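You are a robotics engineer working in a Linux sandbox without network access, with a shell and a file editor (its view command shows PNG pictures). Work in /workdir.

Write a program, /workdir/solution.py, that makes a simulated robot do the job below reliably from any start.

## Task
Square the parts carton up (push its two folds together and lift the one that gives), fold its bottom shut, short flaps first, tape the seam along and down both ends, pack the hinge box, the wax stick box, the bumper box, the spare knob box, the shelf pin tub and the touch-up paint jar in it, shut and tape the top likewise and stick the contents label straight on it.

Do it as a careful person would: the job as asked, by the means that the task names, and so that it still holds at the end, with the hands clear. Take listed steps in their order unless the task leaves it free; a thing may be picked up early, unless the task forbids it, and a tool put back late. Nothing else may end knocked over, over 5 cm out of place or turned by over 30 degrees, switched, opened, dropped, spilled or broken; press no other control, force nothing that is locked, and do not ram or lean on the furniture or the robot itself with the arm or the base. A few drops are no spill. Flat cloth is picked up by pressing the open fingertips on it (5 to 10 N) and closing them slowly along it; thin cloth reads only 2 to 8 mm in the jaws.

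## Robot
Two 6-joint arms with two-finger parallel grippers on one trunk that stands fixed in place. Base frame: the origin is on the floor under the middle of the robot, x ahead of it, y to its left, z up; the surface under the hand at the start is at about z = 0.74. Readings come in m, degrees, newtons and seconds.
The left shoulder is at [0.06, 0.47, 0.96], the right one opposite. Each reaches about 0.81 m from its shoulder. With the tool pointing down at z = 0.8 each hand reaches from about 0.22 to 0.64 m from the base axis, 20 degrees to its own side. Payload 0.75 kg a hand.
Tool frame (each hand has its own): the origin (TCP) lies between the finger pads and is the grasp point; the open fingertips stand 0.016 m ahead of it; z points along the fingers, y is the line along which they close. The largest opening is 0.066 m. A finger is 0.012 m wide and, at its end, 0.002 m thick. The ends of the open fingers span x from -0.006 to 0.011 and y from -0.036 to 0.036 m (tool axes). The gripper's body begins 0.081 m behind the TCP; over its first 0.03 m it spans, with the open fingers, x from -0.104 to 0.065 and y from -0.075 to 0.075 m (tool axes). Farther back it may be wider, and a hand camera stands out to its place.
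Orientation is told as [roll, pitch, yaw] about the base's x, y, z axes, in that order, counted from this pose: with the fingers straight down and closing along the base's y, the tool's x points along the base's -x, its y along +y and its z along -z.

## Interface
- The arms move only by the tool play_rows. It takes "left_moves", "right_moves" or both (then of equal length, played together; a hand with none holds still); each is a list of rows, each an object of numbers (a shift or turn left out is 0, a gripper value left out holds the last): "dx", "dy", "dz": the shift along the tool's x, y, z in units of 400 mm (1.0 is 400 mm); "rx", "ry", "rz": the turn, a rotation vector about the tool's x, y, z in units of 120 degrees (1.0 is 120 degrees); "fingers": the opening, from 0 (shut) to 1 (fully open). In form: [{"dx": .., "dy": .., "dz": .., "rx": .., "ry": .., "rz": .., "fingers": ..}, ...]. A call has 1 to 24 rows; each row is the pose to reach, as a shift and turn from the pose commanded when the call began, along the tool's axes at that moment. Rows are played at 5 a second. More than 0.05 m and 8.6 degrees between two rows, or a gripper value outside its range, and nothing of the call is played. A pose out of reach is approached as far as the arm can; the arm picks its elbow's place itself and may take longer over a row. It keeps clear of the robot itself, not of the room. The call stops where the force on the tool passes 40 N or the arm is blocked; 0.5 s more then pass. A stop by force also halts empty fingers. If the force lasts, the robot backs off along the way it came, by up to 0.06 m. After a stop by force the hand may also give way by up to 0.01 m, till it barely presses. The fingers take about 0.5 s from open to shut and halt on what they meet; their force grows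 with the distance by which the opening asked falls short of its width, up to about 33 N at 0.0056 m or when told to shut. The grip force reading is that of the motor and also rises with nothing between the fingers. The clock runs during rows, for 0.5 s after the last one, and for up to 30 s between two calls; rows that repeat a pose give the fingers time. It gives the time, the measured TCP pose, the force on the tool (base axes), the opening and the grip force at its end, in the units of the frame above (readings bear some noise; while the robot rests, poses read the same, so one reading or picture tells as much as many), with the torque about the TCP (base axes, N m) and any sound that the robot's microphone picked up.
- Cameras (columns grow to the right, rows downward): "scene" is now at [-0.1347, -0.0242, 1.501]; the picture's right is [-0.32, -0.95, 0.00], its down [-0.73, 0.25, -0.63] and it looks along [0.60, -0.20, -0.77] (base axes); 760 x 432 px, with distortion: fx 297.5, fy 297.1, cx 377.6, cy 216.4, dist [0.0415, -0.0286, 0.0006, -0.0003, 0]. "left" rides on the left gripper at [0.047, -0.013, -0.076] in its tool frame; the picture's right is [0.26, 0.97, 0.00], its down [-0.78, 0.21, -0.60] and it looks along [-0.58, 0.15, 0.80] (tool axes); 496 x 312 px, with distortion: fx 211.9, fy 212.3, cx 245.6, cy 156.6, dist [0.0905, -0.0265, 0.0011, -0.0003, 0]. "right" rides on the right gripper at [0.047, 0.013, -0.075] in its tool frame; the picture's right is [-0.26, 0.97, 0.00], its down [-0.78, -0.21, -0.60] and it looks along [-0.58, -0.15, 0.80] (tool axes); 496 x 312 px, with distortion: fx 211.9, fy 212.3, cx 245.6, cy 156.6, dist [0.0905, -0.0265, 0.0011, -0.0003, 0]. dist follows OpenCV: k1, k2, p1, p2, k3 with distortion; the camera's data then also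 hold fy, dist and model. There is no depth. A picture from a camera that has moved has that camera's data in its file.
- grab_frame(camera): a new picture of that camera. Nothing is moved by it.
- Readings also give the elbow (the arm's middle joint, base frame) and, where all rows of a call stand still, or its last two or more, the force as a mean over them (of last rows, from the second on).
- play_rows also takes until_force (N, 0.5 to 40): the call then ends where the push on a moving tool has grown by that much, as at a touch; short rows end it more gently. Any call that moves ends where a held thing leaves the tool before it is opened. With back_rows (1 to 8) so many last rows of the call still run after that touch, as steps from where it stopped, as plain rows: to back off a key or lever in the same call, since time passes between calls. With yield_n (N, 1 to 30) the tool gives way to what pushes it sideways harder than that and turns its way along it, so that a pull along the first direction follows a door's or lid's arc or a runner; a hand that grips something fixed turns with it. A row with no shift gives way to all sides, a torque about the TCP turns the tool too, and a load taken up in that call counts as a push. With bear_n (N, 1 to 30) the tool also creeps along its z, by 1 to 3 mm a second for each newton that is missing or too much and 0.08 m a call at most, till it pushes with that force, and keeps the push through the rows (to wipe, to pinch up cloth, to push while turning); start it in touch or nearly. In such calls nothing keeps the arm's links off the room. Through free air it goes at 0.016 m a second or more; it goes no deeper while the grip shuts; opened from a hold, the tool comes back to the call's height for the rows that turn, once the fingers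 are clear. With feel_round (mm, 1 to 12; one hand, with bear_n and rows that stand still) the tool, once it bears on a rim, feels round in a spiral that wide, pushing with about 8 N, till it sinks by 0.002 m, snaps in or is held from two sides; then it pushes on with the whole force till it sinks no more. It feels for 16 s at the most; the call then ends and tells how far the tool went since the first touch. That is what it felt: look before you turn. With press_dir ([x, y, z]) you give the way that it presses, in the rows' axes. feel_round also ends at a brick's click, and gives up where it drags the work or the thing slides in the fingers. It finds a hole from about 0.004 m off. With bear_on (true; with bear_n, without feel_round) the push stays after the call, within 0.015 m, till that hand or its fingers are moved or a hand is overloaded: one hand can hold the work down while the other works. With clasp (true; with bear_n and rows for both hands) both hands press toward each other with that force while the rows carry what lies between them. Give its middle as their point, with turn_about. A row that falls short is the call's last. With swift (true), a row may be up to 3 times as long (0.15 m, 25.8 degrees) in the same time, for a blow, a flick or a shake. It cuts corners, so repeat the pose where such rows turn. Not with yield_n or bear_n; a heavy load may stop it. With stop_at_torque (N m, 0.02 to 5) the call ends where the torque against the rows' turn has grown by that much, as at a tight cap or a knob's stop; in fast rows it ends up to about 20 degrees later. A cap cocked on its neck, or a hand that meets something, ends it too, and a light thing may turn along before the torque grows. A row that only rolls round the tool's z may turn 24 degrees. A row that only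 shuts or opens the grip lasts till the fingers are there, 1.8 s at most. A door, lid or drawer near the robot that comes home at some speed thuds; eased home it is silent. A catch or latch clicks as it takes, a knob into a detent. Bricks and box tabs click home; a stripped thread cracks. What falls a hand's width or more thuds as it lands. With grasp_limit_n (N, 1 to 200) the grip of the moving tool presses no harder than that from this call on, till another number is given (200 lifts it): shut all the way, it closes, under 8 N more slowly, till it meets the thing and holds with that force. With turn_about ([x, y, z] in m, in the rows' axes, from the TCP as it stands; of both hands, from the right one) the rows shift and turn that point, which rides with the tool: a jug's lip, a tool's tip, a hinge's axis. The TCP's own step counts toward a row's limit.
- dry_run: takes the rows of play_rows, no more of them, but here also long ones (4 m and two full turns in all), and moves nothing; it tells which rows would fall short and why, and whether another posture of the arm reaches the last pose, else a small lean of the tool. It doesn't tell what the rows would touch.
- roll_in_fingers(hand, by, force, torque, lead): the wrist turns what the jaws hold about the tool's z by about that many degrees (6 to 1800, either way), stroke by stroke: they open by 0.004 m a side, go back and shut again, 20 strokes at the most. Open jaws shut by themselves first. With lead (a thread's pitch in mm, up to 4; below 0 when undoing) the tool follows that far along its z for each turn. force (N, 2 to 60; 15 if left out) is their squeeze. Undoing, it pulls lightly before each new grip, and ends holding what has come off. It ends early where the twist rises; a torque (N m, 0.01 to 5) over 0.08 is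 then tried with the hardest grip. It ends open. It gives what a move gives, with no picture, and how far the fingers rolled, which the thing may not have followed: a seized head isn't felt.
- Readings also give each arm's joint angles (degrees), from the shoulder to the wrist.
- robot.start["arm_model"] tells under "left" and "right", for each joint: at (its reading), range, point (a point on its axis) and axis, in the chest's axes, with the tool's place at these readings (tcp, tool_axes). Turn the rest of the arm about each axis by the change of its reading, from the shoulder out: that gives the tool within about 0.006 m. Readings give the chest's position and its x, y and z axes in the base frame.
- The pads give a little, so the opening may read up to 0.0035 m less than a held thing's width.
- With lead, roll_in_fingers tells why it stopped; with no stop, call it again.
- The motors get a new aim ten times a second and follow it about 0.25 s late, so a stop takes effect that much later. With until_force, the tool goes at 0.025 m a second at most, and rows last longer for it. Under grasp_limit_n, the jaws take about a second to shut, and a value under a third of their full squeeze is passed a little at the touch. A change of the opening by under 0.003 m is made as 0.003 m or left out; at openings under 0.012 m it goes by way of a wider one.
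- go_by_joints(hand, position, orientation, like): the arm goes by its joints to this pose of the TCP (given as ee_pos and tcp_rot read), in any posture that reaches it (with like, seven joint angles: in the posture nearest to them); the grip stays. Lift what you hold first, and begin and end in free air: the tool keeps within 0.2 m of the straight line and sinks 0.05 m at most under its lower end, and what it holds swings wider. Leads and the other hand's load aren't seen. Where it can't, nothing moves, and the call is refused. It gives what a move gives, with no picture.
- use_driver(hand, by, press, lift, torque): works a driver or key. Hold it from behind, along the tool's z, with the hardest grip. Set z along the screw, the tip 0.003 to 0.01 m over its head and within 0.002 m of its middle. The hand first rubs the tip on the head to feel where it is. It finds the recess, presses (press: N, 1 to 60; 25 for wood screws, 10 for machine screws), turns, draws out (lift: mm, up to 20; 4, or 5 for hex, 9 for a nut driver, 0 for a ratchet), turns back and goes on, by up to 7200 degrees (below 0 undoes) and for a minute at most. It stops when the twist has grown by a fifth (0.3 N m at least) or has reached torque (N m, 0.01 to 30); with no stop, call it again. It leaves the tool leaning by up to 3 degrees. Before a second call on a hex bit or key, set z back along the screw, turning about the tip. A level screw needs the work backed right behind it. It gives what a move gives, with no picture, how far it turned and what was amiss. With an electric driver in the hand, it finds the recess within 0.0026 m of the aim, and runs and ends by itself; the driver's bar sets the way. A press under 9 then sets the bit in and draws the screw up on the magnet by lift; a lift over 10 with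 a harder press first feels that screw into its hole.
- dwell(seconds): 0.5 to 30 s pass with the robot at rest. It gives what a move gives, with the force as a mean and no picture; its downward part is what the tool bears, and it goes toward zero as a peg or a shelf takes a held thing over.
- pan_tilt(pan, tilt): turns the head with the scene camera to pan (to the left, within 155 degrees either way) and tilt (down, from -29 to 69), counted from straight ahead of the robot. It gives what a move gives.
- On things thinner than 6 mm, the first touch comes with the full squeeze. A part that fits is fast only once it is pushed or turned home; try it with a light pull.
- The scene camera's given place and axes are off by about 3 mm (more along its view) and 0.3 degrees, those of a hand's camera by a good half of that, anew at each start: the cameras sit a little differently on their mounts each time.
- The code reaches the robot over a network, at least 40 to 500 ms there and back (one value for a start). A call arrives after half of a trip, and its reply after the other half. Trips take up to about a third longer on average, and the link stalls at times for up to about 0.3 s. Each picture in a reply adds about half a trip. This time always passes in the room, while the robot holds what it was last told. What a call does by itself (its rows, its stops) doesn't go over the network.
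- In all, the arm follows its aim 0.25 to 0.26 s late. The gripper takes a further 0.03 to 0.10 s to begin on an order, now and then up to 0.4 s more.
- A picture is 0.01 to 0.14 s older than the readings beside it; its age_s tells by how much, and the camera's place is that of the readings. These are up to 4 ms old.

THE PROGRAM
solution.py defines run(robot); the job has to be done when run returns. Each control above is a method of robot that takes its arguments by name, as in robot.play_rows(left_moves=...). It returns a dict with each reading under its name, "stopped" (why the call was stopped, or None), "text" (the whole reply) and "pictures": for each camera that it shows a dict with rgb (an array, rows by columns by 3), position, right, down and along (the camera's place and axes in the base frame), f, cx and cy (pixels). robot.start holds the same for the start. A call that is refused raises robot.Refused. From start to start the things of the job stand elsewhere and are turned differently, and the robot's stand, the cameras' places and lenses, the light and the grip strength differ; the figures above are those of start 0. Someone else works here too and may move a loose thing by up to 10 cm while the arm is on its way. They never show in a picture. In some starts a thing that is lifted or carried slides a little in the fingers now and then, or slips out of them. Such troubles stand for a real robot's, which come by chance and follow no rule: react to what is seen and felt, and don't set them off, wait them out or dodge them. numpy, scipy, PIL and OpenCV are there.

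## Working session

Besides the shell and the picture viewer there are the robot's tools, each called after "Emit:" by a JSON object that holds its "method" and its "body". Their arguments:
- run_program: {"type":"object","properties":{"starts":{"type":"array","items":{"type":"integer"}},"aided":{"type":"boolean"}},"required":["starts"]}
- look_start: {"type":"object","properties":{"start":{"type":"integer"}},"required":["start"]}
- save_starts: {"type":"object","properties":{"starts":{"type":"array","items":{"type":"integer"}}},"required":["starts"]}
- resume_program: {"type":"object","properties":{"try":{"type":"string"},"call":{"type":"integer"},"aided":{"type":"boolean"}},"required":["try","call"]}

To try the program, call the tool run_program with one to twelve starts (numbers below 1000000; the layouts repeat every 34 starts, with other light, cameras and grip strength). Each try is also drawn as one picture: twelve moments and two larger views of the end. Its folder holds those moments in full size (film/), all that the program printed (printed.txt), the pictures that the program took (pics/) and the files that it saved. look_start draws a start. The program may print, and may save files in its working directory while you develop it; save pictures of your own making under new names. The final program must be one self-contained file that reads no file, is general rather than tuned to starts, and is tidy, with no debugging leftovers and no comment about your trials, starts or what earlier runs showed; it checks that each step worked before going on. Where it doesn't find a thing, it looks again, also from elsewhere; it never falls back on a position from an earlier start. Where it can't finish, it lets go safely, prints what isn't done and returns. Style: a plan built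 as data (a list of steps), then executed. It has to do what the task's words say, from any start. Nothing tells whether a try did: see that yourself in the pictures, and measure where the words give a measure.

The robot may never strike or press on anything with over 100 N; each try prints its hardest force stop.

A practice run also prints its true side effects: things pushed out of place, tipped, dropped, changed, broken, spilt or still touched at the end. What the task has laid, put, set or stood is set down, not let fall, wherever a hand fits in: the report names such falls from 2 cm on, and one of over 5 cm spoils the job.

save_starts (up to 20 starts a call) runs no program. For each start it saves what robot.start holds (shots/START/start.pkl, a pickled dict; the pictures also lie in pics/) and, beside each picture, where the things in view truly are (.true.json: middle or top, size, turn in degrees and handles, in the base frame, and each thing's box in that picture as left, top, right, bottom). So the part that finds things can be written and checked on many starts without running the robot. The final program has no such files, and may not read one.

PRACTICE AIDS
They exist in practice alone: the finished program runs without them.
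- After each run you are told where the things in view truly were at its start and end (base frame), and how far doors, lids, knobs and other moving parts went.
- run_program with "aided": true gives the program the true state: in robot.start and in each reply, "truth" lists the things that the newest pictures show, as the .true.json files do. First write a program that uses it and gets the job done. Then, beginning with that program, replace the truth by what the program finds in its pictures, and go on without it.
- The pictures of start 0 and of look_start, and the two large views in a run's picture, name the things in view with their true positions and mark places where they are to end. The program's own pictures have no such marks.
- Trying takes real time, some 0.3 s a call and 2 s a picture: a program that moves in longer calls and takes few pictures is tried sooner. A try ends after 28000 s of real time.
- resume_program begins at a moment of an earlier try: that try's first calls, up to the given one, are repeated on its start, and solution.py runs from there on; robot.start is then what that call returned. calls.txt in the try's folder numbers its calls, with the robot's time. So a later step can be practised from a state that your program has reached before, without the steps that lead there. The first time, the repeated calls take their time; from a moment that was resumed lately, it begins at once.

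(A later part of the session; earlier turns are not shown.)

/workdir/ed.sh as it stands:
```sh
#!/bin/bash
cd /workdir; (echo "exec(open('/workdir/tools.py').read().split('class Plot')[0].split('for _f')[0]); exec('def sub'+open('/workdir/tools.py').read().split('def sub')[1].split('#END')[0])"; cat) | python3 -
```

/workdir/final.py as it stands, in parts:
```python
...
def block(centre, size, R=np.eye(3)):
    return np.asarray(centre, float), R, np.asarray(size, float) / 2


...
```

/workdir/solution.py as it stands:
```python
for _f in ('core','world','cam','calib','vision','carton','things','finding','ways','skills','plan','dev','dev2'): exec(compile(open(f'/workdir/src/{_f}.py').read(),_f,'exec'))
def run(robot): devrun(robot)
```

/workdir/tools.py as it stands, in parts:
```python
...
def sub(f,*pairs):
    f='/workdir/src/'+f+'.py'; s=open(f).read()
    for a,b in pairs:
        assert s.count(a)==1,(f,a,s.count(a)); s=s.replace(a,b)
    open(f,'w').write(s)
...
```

View /tmp/a.png

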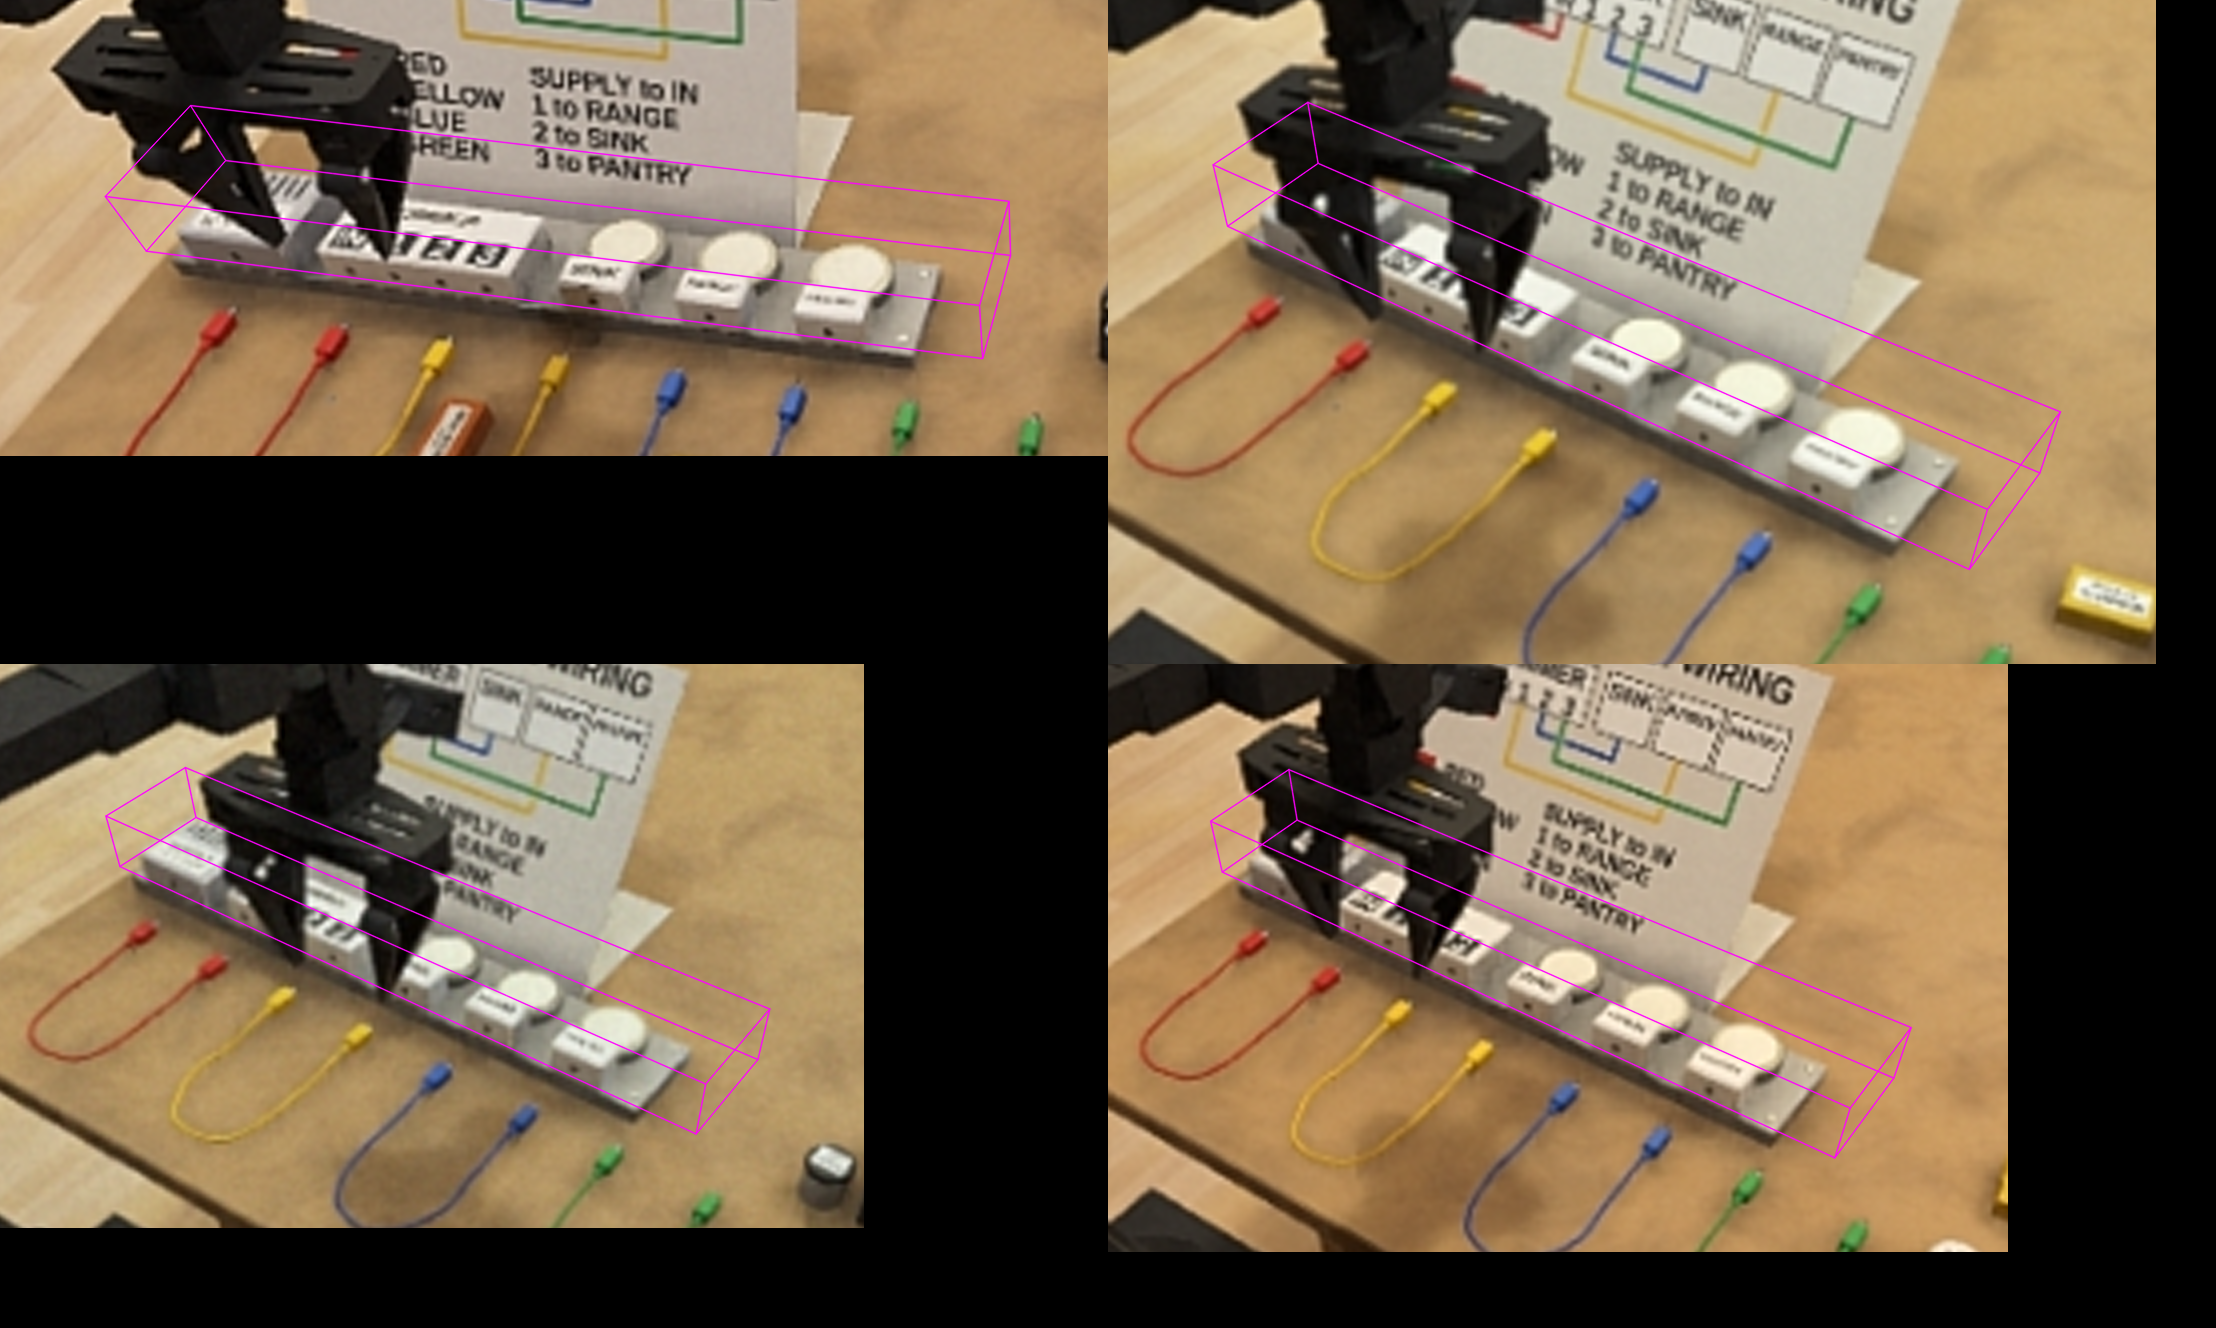

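```bash
cd /workdir && ./ed.sh <<'E'
sub('skills',('''        self.things["back of the bench"] = [block(self.mark + vec(0.32, 1.0, 0.14), (0.2, 0.7, 0.28))]
''','''        self.things["next work place"] = [block(self.mark + vec(0.32, 1.0, 0.14), (0.2, 0.7, 0.28)),
                                          block(self.mark + vec(0.15, 0.935, 0.035), (0.125, 0.67, 0.07))]
'''))
E
grep -n "back of the bench" src/*.py; sed -n 330,600p src/skills.py
```

```text
        yield self.rate(R, sum(right, []), 1, NOT_CARTON)
        yield self.rate_both(joined(beside((tube.centre, tube.yaw, 90)), clasp(tube.centre, tube.yaw, 90)),
                             CLASP_FINGERS, NOT_CARTON)

    def slide_flat(self):
        """Drag the flat carton to where both hands can work on it."""
        rating, goal = best_of((Flat(*at) for at in places_round(0.39, -0.305, -90, (-0.048, 0.04, -0.06, 0.11), (0, 6, -6, 12, -12))),
                          self.squaring_ratings, 0.012)
        print('  goal', goal.middle, goal.yaw)  # DEV
        for force in (10, 10, 11, 13, 15):
            flat = self.see_flat()
            there = np.linalg.norm(flat.middle - goal.middle) < 0.008 and abs(flat.yaw - goal.yaw) < 3.5
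            if flat.angle > 10 or there and min(self.squaring_ratings(flat)) > min(rating, 0.008) - 0.006:
                return
            way = press_way(self.get_ready(self.see_flat, lambda flat: {R: press_way(flat, goal)}, {R: 1}), goal, force)
            self.trace({R: way[:3]}, step=0.007)
            self.trace({R: way[3:]}, step=0.015, turn=3)
        if min(self.squaring_ratings(self.see_flat())) < -0.006:
            raise Trouble("the flat carton does not slide to its place")

    def square(self):
        """Push the folds together, lift the right one and bend the carton past the square, so that it stays open."""
        def ways(flat):
            left, right = squaring_ways(flat)
            return {L: left, R: sum(right, [])}

        if self.flat.angle > 70:
            return
        left, (push, lift, over, back) = squaring_ways(self.get_ready(self.see_flat, ways, {L: 0, R: 1}))
        self.trace({L: left[:1], R: push[:1]})
        for hand in HANDS:
            self.settle(hand)
        landed = self.trace({L: left[1:2], R: push[1:2]}, step=0.005)
        self.trace({L: left[2:3]}, step=0.005); show(self, L)
        self.trace({R: push[2:]}, step=0.006); show(self, L); show(self, R); carton(self)
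        behind = {hand: (self.target(hand)[0] - self.pose(hand)[0]) @ self.flat.along for hand in HANDS}
        if not landed or self.flat.angle < 10 and behind[L] - behind[R] < 0.006:
            self.trace({L: left[1::-1], R: push[1::-1]}, step=0.012)
            raise Trouble("the hands do not bear on the carton's folds")
        self.lifted = True
        self.trace({R: lift}, step=0.01); show(self, R); carton(self)
        self.trace({L: left[3:]}); carton(self)
        self.trace({R: over}, step=0.015); show(self, R); carton(self)
        self.call("dwell", seconds=2)
        self.trace({R: back}, step=0.015); carton(self)

    def check_square(self):
        flat = self.see_flat()
        if flat.angle <= 70:
            raise Trouble("the carton does not stay open")
        self.note_carton(lying_tube(flat, flat.angle))

    def carry_ratings(self, K, goal):
        stages = carry_stages(K, goal)
        yield min(0.02, self.clearance(carried_surface(K, stages)) - 0.005) + max(0, 0.02 - self.clearance(K.surface()))
        ways = carry_ways(stages)
        yield min(self.reach(hand, ways[hand]) for hand in HANDS) + 0.005
        yield self.rate_both({hand: way[5:] for hand, way in ways.items()}, CLASP_FINGERS, NOT_CARTON)

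    def stands_well(self, ratings):
        K, placed = self.carton, self.placed
        if ratings == self.placed_for and np.linalg.norm(K.centre - placed.centre) < 0.015 and abs(K.yaw - placed.yaw) < 5:
            return True
        return all(rating > 0.005 for rating in ratings(K))

    def see_placed_carton(self):
        K = self.see_carton()
        if not self.stands_well(self.placed_for):
            raise Trouble("the carton is not where it was put")
        return K

    def relocate(self, ratings, places, stance, anyway=False):
        """Bring the carton to the best rated of the places, unless it stands well where it is."""
        K = goal = self.see_carton()
        if anyway or K.stance != stance or not self.stands_well(ratings):
            rating, goal = best_of((Carton(*at, stance, K.flaps if K.stance == stance else (0, 0)) for at in places),
                                   lambda goal: one_by_one(ratings(goal), self.carry_ratings(K, goal)), 0.014)
            if rating < -0.004:
                raise OutOfReach("there is no place for the carton that both hands can reach")
            print('  goal', goal.centre, goal.yaw)  # DEV
            self.carry(goal)
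        self.placed, self.placed_for = goal, ratings

    def carry(self, goal):
        """Clasp the carton between both hands, lift it, turn it about its length and set it down at the goal."""
        K = self.get_ready(self.see_carton, lambda K: carry_ways(carry_stages(K, goal)), CLASP_FINGERS)
        (first, *over, last), force = carry_stages(K, goal), CARRIES[K.stance, goal.stance].force
        self.trace(clasp(*first, gap=0.014))
        for hand in HANDS:
            self.settle(hand)
        self.trace(joined(clasp(*first, gap=0.001), clasp(*first, force=force)), step=0.007); show(self, L); show(self, R); carton(self)
        self.trace(clasp(*over[0], force=force), step=0.015); box_truth(self)
        self.trace(joined(*(clasp(*stage, force=force) for stage in over[1:])), step=0.015, turn=5); show(self, L); show(self, R); box_truth(self)
        self.trace(clasp(last[0] + 0.012 * Z, *last[1:], force=force), step=0.015)
        self.trace(clasp(last[0] - 0.004 * Z, *last[1:], force=force), step=0.006)
        self.note_carton(goal)
        skew = 0.0
        for _ in range(3 if goal.stance == ON_FLAPS and goal.flaps[0] < 30 else 0):
            if abs(self.see_carton().shear) < 1.2:
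                break
            skew = np.clip(skew + self.carton.shear, -8, 8)
            self.trace(clasp(*last, force=force, skew=skew))
        self.trace(joined(clasp(*last, skew=skew), clasp(*last, gap=0.012, skew=skew), beside(last)), step=0.008)
        self.see_carton()


# ---------------------------------------------------------------- shutting and taping

FOLD_TO = {"short": 140, "long": 86}


class Sealer(Erector):
    jammed = gun_home = taped = None
    tape_force = 6

    def closing_ratings(self, K):
        """Among other things the elbow should stay bent: in a stretched arm, the joints' friction reads as a great force."""
        yield self.clearance(K.surface()) - 0.005
        way = sum(tape_ways(K, GUN_GRIP), [])
        yield self.reach(R, way) - 0.005
        yield 0.001 * (min(np.degrees(ik(R, *pose[:2])[2] - ELBOW_LEAN) for pose in way) - 42)
        yield self.rate(L, side_hold_way(K), 0, NOT_CARTON)
        holding = arm_balls(L, ik(L, *side_hold_way(K)[-1][:2]), 0)
        yield min(gap_between(holding, arm_balls(R, q, 0.022, GUN_HELD)) for q in postures_for(R, way[8:])[0][1][::2]) - 0.003
        held, self.held[R] = self.held[R], GUN_HELD
        rating = min(self.rate(R, part, 0.33, NOT_CARTON + ("gun",)) + spare for part, spare in ((way[:5], 0.016), (way[4:], 0)))
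        self.held[R] = held
        yield rating
        yield self.rate(L, hold_way(K), 1, NOT_CARTON)
        for kind, angle in FOLD_TO.items():
            yield self.rate_both(flap_ways(K, kind, -20, angle), SHUT, NOT_CARTON)

    def bring_to_closing_place(self, stance):
        places = places_round(0.378, -0.125, -64, (-0.048, 0.03, -0.06, 0.035), (0, -4, 4, 8, -7))
        self.relocate(self.closing_ratings, places, stance, anyway=stance == ON_FLAPS and self.jammed == "short")

    def lag(self, hand):
        """How far the hand is from where it should be."""
        return float(np.linalg.norm(self.pose(hand)[0] - self.target(hand)[0]))

    def fold(self, kind):
        """Fold a pair of flaps far enough for their creases to set, and let them spring back."""
        if self.carton.flaps[1] > 30:
            return
        top, self.jammed = FOLD_TO[kind], None
        K = self.get_ready(self.see_placed_carton, lambda K: dict(reversed(flap_ways(K, kind, -20, top).items())), SHUT)
        self.trace({hand: way[:1] for hand, way in flap_ways(K, kind, -20, top).items()})
        for hand in HANDS:
            self.settle(hand)
        for first, last in ((-20, 30), (30, 80), (80, top)):
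            went = self.trace(flap_ways(K, kind, first, last), step=0.015); show(self, L); show(self, R); carton(self)
            if not went or last < 90 and max(map(self.lag, HANDS)) > (0.016 if kind == "short" else 0.026):
                self.jammed = kind
                self.trace(flap_ways(K, kind, first, -20, 0))
                raise Trouble(f"the {kind} flaps jam")
        self.call("dwell", seconds=12 if kind == "short" else 3); carton(self)
        self.trace(flap_ways(K, kind, top, 55 if kind == "short" else 30, 0), step=0.015)
        self.trace({hand: [raised(self.target(hand), 0.05)] for hand in HANDS})
        self.note_carton(K.with_flaps(84, 0 if kind == "short" else 50))
        self.see_carton()

    def press(self, way, fingers):
        self.make_ready(L, way, fingers)
        self.settle(L)
        self.trace({L: way[1:]}, step=0.012); show(self, L, 'press'); carton(self)

    def lift_off(self, hand):
        p, axes = self.target(hand)
        self.trace({hand: [(p + 0.01 * Z, axes), (p + 0.035 * Z - 0.025 * axes[:, 2], axes)]}, step=0.008)

    def gun_ways(self, gun, grip=GUN_GRIP):
        """The ways down to the gun and up with it, with the least tilt that the wrist allows."""
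        for tilt in range(6, 24, 2):
            down, up = gun_way(gun, grip, tilt), raising_way(gun, grip, tilt)
            try:
                margin, path = postures_for(R, down + up)[0]
            except OutOfReach:
                continue
            if min(margin, *(joint_margin(q - self.arm[R].offset) for q in path)) > 2.5:
                print('  tilt', tilt)  # DEV
                return down, up
        raise OutOfReach("the right hand does not reach the tape gun")

    def take_gun(self):
        self.restore_gun()
        self.rest(R)
        gun = self.get_ready(self.see_gun, lambda gun: {R: sum(self.gun_ways(gun), [])}, {R: 0.7})
        self.settle(R)
        seen, share = fit_gun(gun, [self.look(R)]); check(self, "tape gun", seen, share)
        self.gun = seen if share > 0.5 else gun
        (above, near, at), up = self.gun_ways(self.gun)
        self.go(R, *near)
        self.settle(R)
        self.go(R, *at, step=0.015)
        self.settle(R, 0.003, 1); show(self, R, 'gun')
        width = self.grip(R, 0); print('  gun', width, self.reply['right_grip_force'])
        if not 0.014 < width < 0.036:
            self.grip(R, 0.7)
            self.go(R, *above)
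            raise Trouble("the fingers missed the tape gun's handle")
        del self.things["gun"]
        self.gun_home = self.gun
        self.hold_gun(GUN_GRIP)
        self.trace({R: up[:1]}, step=0.006); show(self, R); self.look(R); true_grip(self, GUN_GRIP)
        self.trace({R: up[1:-1]}, step=0.015); show(self, R); true_grip(self, GUN_GRIP)
        self.trace({R: up[-1:]}, step=0.015); show(self, R); true_grip(self, GUN_GRIP)

    def hold_gun(self, grip):
        self.gun_grip, self.held[R] = grip, in_tool(GUN_BALLS, grip)
        self.arm[R].load = 4.3, (vec(0.11, 0.01, 0) - grip[0]) @ grip[1]
        self.arm[R].point = (ROLLER - grip[0]) @ grip[1]

    def see_gun_in_hand(self, trust=0.3):
        """How the gun sits in the fingers. A small change is trusted only so far, as the pictures hardly tell it."""
        self.check_holding(R, 0.022)
        views = [self.look(R), self.scene(-25)]
        (p, axes), share = fit_grip(GUN_RED, gun_edges, self.gun_grip, self.pose(R), views, (0.012, 0.006, 0.003))
        print('  gun grip', p, turn_of(axes @ GUN_GRIP[1].T).round(1), round(share, 2)); true_grip(self, self.gun_grip)  # DEV
        if share > 0.3:
            known, seen = (vec(p[0], *self.gun_grip[0][1:]), self.gun_grip[1]), (p, rot(Y, -2.6) @ axes)
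            self.hold_gun(between(known, seen, trust if pivot_between(known, seen) < 7 else 1))
        return self.gun_grip

    def return_gun(self):
        down, up = self.gun_ways(self.gun)
        self.make_ready(R, (down + up)[::-1])
        grip = self.see_gun_in_hand()
        down, up = self.gun_ways(self.gun, grip if pivot_between(grip, GUN_GRIP) < 15 else (grip[0], GUN_GRIP[1]))
        self.go(R, *raised(up[-2], 0.015))
        self.settle(R)
        self.trace({R: up[-2::-1]}, step=0.012); show(self, R)
        self.let_go(R)
        self.trace({R: [between(up[0], down[-1], 0.5)]})
        self.grip(R, 0.7)
        self.trace({R: down[-2::-1]})
        self.things["gun"] = self.gun.blocks()

    def see_fallen_gun(self):
        self.rest(R)
        gun = self.search("tape gun", lambda view: find_fallen_gun(view, (0.15, self.mark[1] - 0.5), (0.8, 0.15)), fit_gun, (-35, -15, -50))
        self.things["gun"] = gun.blocks()
        return gun

    def righting_options(self, gun):
        """Goals and grips for the next move that brings the gun toward lying in its place: off its back, off its rim, or home."""
        rolls = {0: [0], -90: [-28], 90: [28], 180: [-105, 105]}[gun.roll]
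        places = [(self.gun_home.handle, self.gun_home.yaw)] * (gun.roll == 0) + places_round(
            0.39, self.mark[1] - 0.26, 0, (-0.036, 0.06, -0.03, 0.12), (0, 20, -20))[::5]
        for place, yaw in places:
            for turn, roll, flip, lean in product((0, 1), rolls, (180, 0), (0, 15, -15, 30, -30)):
                shortest = wrap(yaw - gun.yaw)
                yield Gun(place, gun.yaw + shortest - turn * np.copysign(360, shortest), roll), aim(gun.yaw, 90 + lean, flip)

    def righting_ratings(self, gun, goal, axes):
        down, along, away, guns = righting_way(gun, goal, axes)
        swept = np.vstack([each.at(GUN_HULL[::3]) for each in guns])
        stack = stacked(self.blocks(("gun", "bench")))
        yield distances(swept, stack).min() + max(0, 0.02 - distances(gun.at(GUN_HULL), stack).min())
        yield min(each.at(HUB)[1] for each in guns) - self.mark[1] + 0.43
        yield self.rate(R, down + along + away, 0.8, ("gun", "bench"))

    def restore_gun(self):
        """See that the gun lies as it did; if it has fallen, turn it onto its side and bring it back."""
        for _ in range(7 if self.gun_home else 0):
            gun, home = self.see_fallen_gun(), self.gun_home
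            if gun.roll == 0 and np.linalg.norm(gun.at(HUB) - home.at(HUB)) < 0.03 and abs(wrap(gun.yaw - home.yaw)) < 12:
                self.gun_home = None
                return
            rating, move = best_of(self.righting_options(gun), lambda move: self.righting_ratings(gun, *move), 0.008)
            if rating < -0.005:
                break
```

```bash
cd /workdir && sed -n 600,760p src/skills.py; cat src/plan.py
```

```text
                break
            print('  righting', move[0].handle, move[0].yaw, move[0].roll, turn_of(move[1] @ DOWN).round())  # DEV
            down, along, away, _ = righting_way(gun, *move)
            self.make_ready(R, down + along + away, 1)
            self.settle(R)
            self.trace({R: down[1:]}, step=0.015)
            if self.grip(R, 0) > 0.012:
                print('  gun', self.arm[R].opening)  # DEV
                self.arm[R].load = 4.3, np.zeros(3)
                self.trace({R: along}, step=0.015, turn=4); show(self, R)
            else:
                away = down[-2::-1]
            self.let_go(R)
            self.grip(R, 1)
            self.trace({R: away}, step=0.012)
            self.things["gun"] = move[0].blocks()
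        if self.gun_home:
            raise Trouble("the tape gun is not back in its place")

    def roll(self, way):
        for point in way:
            self.trace({R: [point]}, step=0.01); print(self.n, gun_true(self, self.carton, self.gun_grip))
        if not self.arm[R].push.any():
            self.settle(R)

    def start_strip(self, K):
        """Roll the tape up the far wall; once its end sticks, it is heard ripping off the roll."""
        grip = self.see_gun_in_hand(0.75)
        if (pivot_between(grip, GUN_GRIP) > 15 or np.linalg.norm(grip[0] - GUN_GRIP[0]) > 0.02
                or self.reach(R, sum(tape_ways(K, grip), [])) < 0.002):
            raise Trouble("the tape gun has turned in the fingers")
        for force in (self.tape_force, 11):
            approach, up, over, on, *_ = tape_ways(K, grip, force)
            self.roll(approach)
            self.heard = ""
            self.roll(up)
            if "rip" in self.heard:
                self.roll(over)
                self.roll(on)
                return
        raise Trouble("the tape does not stick")

    def finish_strip(self, K):
        ways = tape_ways(K, self.see_gun_in_hand(), self.tape_force)[4:]
        if self.reach(R, sum(ways, [])) < 0.002:
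            raise Trouble("the tape gun has turned in the fingers")
        for way in ways:
            self.roll(way)

    def tape(self):
        """The left hand holds the flaps shut until the tape does, and then steadies the carton."""
        K = self.see_placed_carton()
        if self.taped == K.stance:
            return
        self.rest(L)
        self.take_gun()
        self.make_ready(R, sum(tape_ways(K, self.gun_grip), []))
        K = self.get_ready(self.see_placed_carton, lambda K: {L: hold_way(K)}, {L: 1})
        self.press(hold_way(K), 1)
        self.note_carton(K.with_flaps(90, 90))
        K = self.see_carton()
        self.start_strip(K)
        self.lift_off(L)
        self.press(side_hold_way(K), 0)
        self.finish_strip(K)
        self.taped = K.stance
        self.lift_off(L)
        self.return_gun()

    def check_tape(self):
        """Each hand's camera looks at its end of the strip."""
        self.rest(L)
        K = self.see_carton()
        for hand, side in ((R, 1), (L, -1)):
            view = self.view_from(hand, K.at(side * 0.27, 0, 0.12), K.at(side * 0.1, 0, -0.02))
            places = [(side * along, 0.002) for along in (0.01, 0.04, 0.07, 0.1)] + [(side * 0.124, up) for up in (-0.012, -0.022, -0.032)]
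            print('  tape', [round(tape_contrast(view, K, side * .124, -d / 100), 1) for d in range(1, 8)])  # DEV
            if any(tape_contrast(view, K, *place) < 0.15 for place in places):
                self.taped, self.tape_force = None, min(self.tape_force + 1.5, 8)
                raise Trouble("the tape does not run along the whole seam and down both ends")


# ---------------------------------------------------------------- packing and labelling

class Packer(Sealer):
    def rate_berth(self, K, item, grip):
        return self.rate(L, packing_way(K, item, grip), item.fingers(0.01), NOT_CARTON + (item.name,))

    def packing_ratings(self, K):
        yield self.clearance(K.surface()) - 0.005
        yield 0.008 + 0.3 * (self.clutter.bare_to - K.surface()[:, 1].max())
        for item in map(self.items.get, BERTHS):
            yield max(self.rate_berth(K, item, grip) for grip in packing_grips(item))
        stage = carry_stages(K, K)[0]
        yield self.rate_both(joined(beside(stage), clasp(*stage)), CLASP_FINGERS, NOT_CARTON)

    def bring_to_packing_place(self):
        self.relocate(self.packing_ratings, places_round(0.36, 0, -78, (-0.048, 0.04, -0.075, 0.05), (0, 6, -6, 12, -12, 18)), UPRIGHT)

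    def packing_grip(self, item):
        """The item as it is to be gripped, and the grip; None if the left hand cannot bring it from its place to its berth."""
        grips = [grip for grip in packing_grips(item) if self.rate_berth(self.carton, item, grip) > 0.002]
        options = [option for grip in grips for option in self.ranked_grips(L, item, [grip])[:1] if option[0] > 0]
        return max(options, key=lambda option: min(option[0], 0.005))[1:] if options else None

    def pack(self, name):
        def choose(item):
            choice = self.packing_grip(item)
            if choice is None:
                raise OutOfReach(f"the left hand cannot bring the {name} into the carton")
            return choice

        try:
            if self.packing_grip(self.items[name]) is None:
                self.set_aside(name)
            self.put_in(*self.pick(L, name, choose))
        except Missing as trouble:
            print("Looking into the carton, as", trouble)
        K = self.carton
        share = share_inside(self.items[name], K, self.view_from(L, K.at(0, 0, 0.27), K.at(0, 0, -0.08))); print('  inside', share); in_carton(self, name)
        if share < 0.55:
            raise Trouble(f"the {name} is not in the carton")
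        self.things.pop(name, None)
        self.packed.append(name)

    def lower_in(self, way):
        """Lower the held item between the flaps; if something is in the way, go up again."""
        self.go(L, *way[0])
        self.settle(L)
        for pose in way[1:3]:
            if not self.go(L, *pose, step=0.012) or self.lag(L) > 0.016:
                show(self, L, 'blocked')  # DEV
                self.go(L, vec(*self.target(L)[0][:2], way[0][0][2]), step=0.015)
                return False
            self.settle(L, 0.002, 2); show(self, L, 'in')
        return True

    def put_in(self, item, grip):
        for inset in (0.25, 0.45, 0.05):
            K = self.get_ready(self.see_placed_carton, lambda K: {L: packing_way(K, item, grip, inset)}, {L: None})
            way = packing_way(K, item, grip, inset)
            self.check_holding(L, item.size[1])
            if self.lower_in(way):
                break
        else:
            raise Trouble(f"the way into the carton is blocked for the {item.name}")
        if not self.trace({L: way[3:]}, step=0.006):
            self.lower(L, way[-1])
        self.settle(L, 0.003, 1); show(self, L, 'at')
        self.check_holding(L, item.size[1])
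        self.let_go(L)
        self.grip(L, item.fingers(0.01))
        self.go(L, *raised(way[-1], 0.03), step=0.012)
        self.go(L, *raised(way[-1], way[0][0][2] - way[-1][0][2]))


LABEL_TURNS = (-55, -60, -50, -65, -45, -70, -40, -35)


class Labeller(Packer):
    def rate_turn(self, K, turn):


# ---------------------------------------------------------------- the plan

class Job(Labeller):
    def empty_hands(self):
        """Stop pressing, and put down what the hands hold."""
        for hand in HANDS:
            if self.arm[hand].push.any():
                self.lift_off(hand)
        if "gun" not in self.things and self.held[R] is not None:
            self.return_gun()
        for hand, (item, grip) in self.carried.items():
            if item.name not in self.things and item.name not in self.packed and self.held[hand] is not None:
                self.set_down(hand, item, grip)

    def look_round(self):
        """Find the loose items again."""
        loose = [name for name in self.items if name not in self.packed]
        for name in loose:
            self.note_item(self.items[name])
        if loose:
            self.note_items(self.scene(10), loose)
        if self.gun_home and self.held[R] is None:
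            self.see_fallen_gun()

    def look_for_carton(self, before):
        """Find the carton again, as it is thought to be or as it was before."""
        if before is not None:
            view = self.scene()
            fits = [fit for guess in (before, self.carton) for fit in (fit_carton(guess, [view]), find_carton(guess, view))]
            carton, share = max(fits, key=lambda fit: fit[1])
            check(self, "carton", carton, share)  # DEV
            self.note_carton(carton if share > 0.8 else before)

    def attempt(self, action, *arguments):
        try:
            action(self, *arguments)
        except (Trouble, self.robot.Refused) as trouble:
            print("Trouble:", trouble)
            return False
        return True

    def carry_out(self, step):
        """Do a step; after any trouble, clear the hands, look again and start it anew."""
        before = self.carton
        for _ in range(step.tries):
            if all(self.attempt(*action) for action in step.actions):
                return True
            for action in ((Job.empty_hands,), (Job.rest,), (Job.look_round,), (Job.look_for_carton, before)):
                self.attempt(*action)
        return False


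Step = namedtuple("Step", "what actions tries vital", defaults=(4, True))


def closing(end, stance):
    place = Job.bring_to_closing_place, stance
    return [Step(f"fold the {end} shut, short flaps first", [place, (Job.fold, "short"), (Job.fold, "long")]),
            Step(f"tape the {end}", [place, (Job.tape,), (Job.check_tape,)], 5),
            Step("put the tape gun back", [(Job.restore_gun,)], 2, vital=False)]


PLAN = [
    Step("calibrate the arms and cameras", [(Job.calibrate,)], 2),
    Step("find the things", [(Job.survey,)]),
    *(Step("set the items aside", [(Job.clear_one,)], 5) for _ in ITEMS),
    Step("square the carton up", [(Job.slide_flat,), (Job.square,), (Job.check_square,)], 5),
    Step("stand the carton bottom up", [(Job.bring_to_closing_place, ON_FLAPS)]),
    *closing("bottom", ON_FLAPS),
    Step("turn the carton over", [(Job.bring_to_packing_place,)]),
    *(Step(f"pack the {name}", [(Job.bring_to_packing_place,), (Job.pack, name)], 5) for name in BERTHS),
    *closing("top", UPRIGHT),
    Step("lay the label on", [(Job.take_label,), (Job.lay_label,)]),
    Step("press the label on, straight", [(Job.press_label,)], 2),
]


def run(robot):
    MOUNT.update(NOMINAL)
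    job = Job(robot)
    left = []
    for step in PLAN:
        if any(missed.vital for missed in left) or not job.carry_out(step):
            left.append(step)
    job.attempt(Job.rest)
    print("Not done: " + "; ".join(dict.fromkeys(step.what for step in left)) if left else "The carton is packed, taped and labelled.")
```

```bash
cd /workdir && python3 lint.py; T=30 python3 mock.py 13 559.1 2>&1 | tail -5; grep -n "BERTHS" -A9 src/things.py | head -30; cat src/dev2.py | head -70
```

```text
no attribute sum return errors(x), {camera: sum(g.sum() > 12 for g, shot in zip(good, shots) if s
lint done
  turn -40
  label pivot 0 1
== 24 press the label on, straight t=-1 real 25
  label at [ 0.0553 -0.1605  0.    ] 0
mock ok
49:BERTHS = {WAX: Berth(-0.066, -0.079, 0.004, 0.007, (-12, -6), 0.0225), BUMPERS: Berth(0.072, 0.086, -0.008, 0.007, (36, 42), -0.016),
50-          HINGES: Berth(0.002, 0.002, -0.042, 0.006, (8, 14, 20), 0), JAR: Berth(-0.025, -0.025, 0.042, 0.005, (4, 11, 17), 0),
51-          TUB: Berth(0.042, 0.025, 0.042, 0.006, (20, 26), 0), KNOB: Berth(0.002, 0.002, -0.042, 0.046, (8, 14, 21), 0)}
52-
53-
54-def packing_grips(item):
55:    return [item.grip(tilt, BERTHS[item.name].offset) for tilt in BERTHS[item.name].tilts]
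56-
57-
58-def square_grips(item):
59-    return [item.grip(tilt) for tilt in (0, 15, -15, 28, -28, 40, 50)]
60-
61-
62-def slanting_grips(item):
63-    """Grips for the edge of an arm's reach: the item rights itself between the fingers."""
64-    return [(p + abs(side) * 0.0002 * Z, rot(Z, turn) @ rot(X, side) @ axes)
_picture = Rig.picture
def _dev_picture(self, camera):
    v = _picture(self, camera)
    if self.reply['time_s'] >= 0:
        os.makedirs('views', exist_ok=True)
        B = [arm_balls(h, a.q, a.opening) for h, a in self.arm.items()]
        pickle.dump(dict(view=v.__dict__, balls=[np.concatenate(p) for p in zip(*B)], truth=dict(self.fresh), pose={h: a.pose for h, a in self.arm.items()}, camera=camera), open(f'views/{self.n:04d}{camera[0]}.pkl', 'wb'))
    return v
Rig.picture = _dev_picture
def check(g, name, thing, *scores):
    T = g.fresh; e = ''
    if isinstance(thing, Item) and name in T: t = T[name]; e = f"{((thing.foot - t['centre'])[:2] * 1000).round()} {0 if thing.round else wrap(thing.yaw - t['yaw'], 180):.0f}" + (f" TILT {t['tilt']}" if t['tilt'] > 5 else '')
    elif name == 'label' and 'contents label' in T: t = T['contents label']; e = f"{((thing.middle - t['centre'])[:2] * 1000).round()} {thing.yaw - t['yaw'] - 90:.0f}"
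    elif name == 'tape gun' and 'red tape gun' in T: t = T['red tape gun']; e = f"{((thing.handle - t['handles'][0])[:2] * 1000).round()} {thing.yaw - t['yaw']:.0f}"
    elif name == 'flat carton':
        e = f'at {thing.middle[:2].round(3)} {thing.yaw:.1f}'
        if 'left wall' in T: e += f" err {((thing.at(-.12) - T['left wall']['centre'])[:2] * 1000).round()}"
    elif name == 'carton':
        e = f'at {thing.centre[:2].round(3)} {thing.yaw:.1f} sh {thing.shear:.0f} fl {np.round(thing.flaps)}'
        try:
            c, u, a, m, th = box_truth(g, False); sh = (90 - th) * np.sign(np.cross(thing.up, u) @ m)
            e += f" err {((thing.centre - c) * 1000).round()} {thing.yaw - azimuth(u):.1f} sh {thing.shear - sh:.1f} true" + ''.join(f" {T[n]['now']:.0f}" for n in sorted(T, key=lambda n: (n.split()[0] in ('front', 'back'), n)) if n.endswith(('top' if thing.stance == UPRIGHT else 'bottom') + ' flap'))
        except Exception: pass
    print(f'#{g.n} see {name} {e}', np.round(scores, 2))
SKIP = ('robot', 'arm', 'reply', 'rng', 'fresh', 'placed_for')
def keep(g, tag=''):
    if g.reply['time_s'] < 0: return
    st = dict(job={k: v for k, v in g.__dict__.items() if k not in SKIP}, arms={h: {k: v for k, v in a.__dict__.items() if k in ('sent', 'goal', 'trim', 'load', 'push', 'point', 'offset')} for h, a in g.arm.items()},
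              reply={k: v for k, v in g.reply.items() if k != 'pictures'}, truth=dict(TRUTH), placed_for=getattr(g.placed_for, '__name__', None))
    dump(st, f"/workdir/cache/k{start_id(None)}_{g.reply['time_s']:.1f}.pkl"); print('KEEP', tag, 'time', g.reply['time_s'], 'n', g.n)
    open('/workdir/cache/index.txt', 'a').write(f"{os.path.basename(os.getcwd())} start {start_id(None)} time {g.reply['time_s']:.1f} n {g.n} {tag}\n")
class _P(pickle.Pickler):
    def reducer_override(s, o):
        if type(o).__name__ in ('Item', 'Feeder', 'Gun', 'Flat', 'Carton', 'Clutter', 'Tube') and not isinstance(o, type): return dict, ({'__class': type(o).__name__, **o.__dict__},)
        return NotImplemented
def dump(o, f): _P(open(f, 'wb')).dump(o)
def revive(o):
    if isinstance(o, dict):
        d = {k: revive(v) for k, v in o.items()}
        if '__class' in d: c = globals()[d.pop('__class')]; x = c.__new__(c); x.__dict__.update(d); return x
        return d
    return type(o)(revive(v) for v in o) if type(o) in (list, tuple) else o
def job(robot):
    g = Job(robot); g.n = 0; g.fresh = {t['name'].replace('parts carton ', ''): t for t in robot.start.get('truth', [])}; TRUTH.update(g.fresh)
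    t = getattr(robot, '__dict__', {}).get('kept_time', robot.start['time_s'])
    if t > 0:
        fs = sorted((round(abs(float(f.split('_')[-1][:-4]) - t) * 2), -os.path.getmtime(f), f) for f in glob.glob(f"/workdir/cache/k{start_id(None)}_*.pkl"))
        assert fs and fs[0][0] <= 1, ('no kept state', t)
        st = revive(pickle.load(open(fs[0][2], 'rb'))); g.__dict__.update(st['job']); TRUTH.update({**st['truth'], **g.fresh}); MOUNT.update(g.fit['mount'])
        for h, a in g.arm.items(): a.__dict__.update(st['arms'][h])
        g.placed_for = getattr(g, st.get('placed_for') or 'x', None)
    if hasattr(g, 'clutter') and not hasattr(g.clutter, 'bare_to'): g.clutter.bare_to = g.mark[1] + .517
    if robot.start['time_s'] < 0:
        globals().update(find_flat=lambda *a: (g.flat, 1), fit_flat=lambda f, v: (f, 1), fit_carton=lambda c, *a, **k: (c, 1), find_gun=lambda *a: (g.gun, 1), find_fallen_gun=lambda *a: (g.gun, 1), fit_gun=lambda f, v: (f, 1),
                         find_label=lambda *a: (g.feeder if len(a) < 4 else Feeder(a[1], a[4], a[3]), 1), fit_hanging_label=lambda *a: (0, 1), share_inside=lambda *a: 1, fit_label=lambda f, v: (f, 1), find_item=lambda n, *a, **k: (g.items[n], 1), tape_contrast=lambda *a: 1, show=lambda *a: 0, box_truth=lambda *a: 0, fit_grip=lambda p, e, grip, *a: (grip, 1), carton=lambda *a: 0)
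        _grip = Rig.grip; Sealer.lag = lambda *a: 0; _roll = Sealer.roll; Sealer.roll = lambda s, w: (_roll(s, w), setattr(s, 'heard', 'rip')); globals().update(filling=lambda *a: 1)
        def fake(self, hand, opening, rows=4, **o):
            _grip(self, hand, opening, rows); w = opening * .066 if opening else (min([(np.linalg.norm(i.foot - self.pose(hand)[0]), i.size[1]) for i in self.items.values()] + [(.07, .022 if hand == R else .001)])[1]); self.robot.r[hand + '_opening'] = self.arm[hand].opening = w; return w
        Rig.grip = fake
    return g
def hush(g):
    g.call('pan_tilt', pan=150, tilt=-29); g.call('grab_frame', camera='scene'); g.head = None
def step(g, f, *a, tries=3):
    for k in range(tries):
        try: print(f'== {f.__name__} {a} t={g.reply["time_s"]:.0f}'); return f(*a)
        except Trouble as e:
            print('TROUBLE', repr(e))
            if k == tries - 1: raise
            g.rest(); g.note_items(g.scene(10), [n for n in g.items if n not in g.packed])
def label_true(g, K):
```

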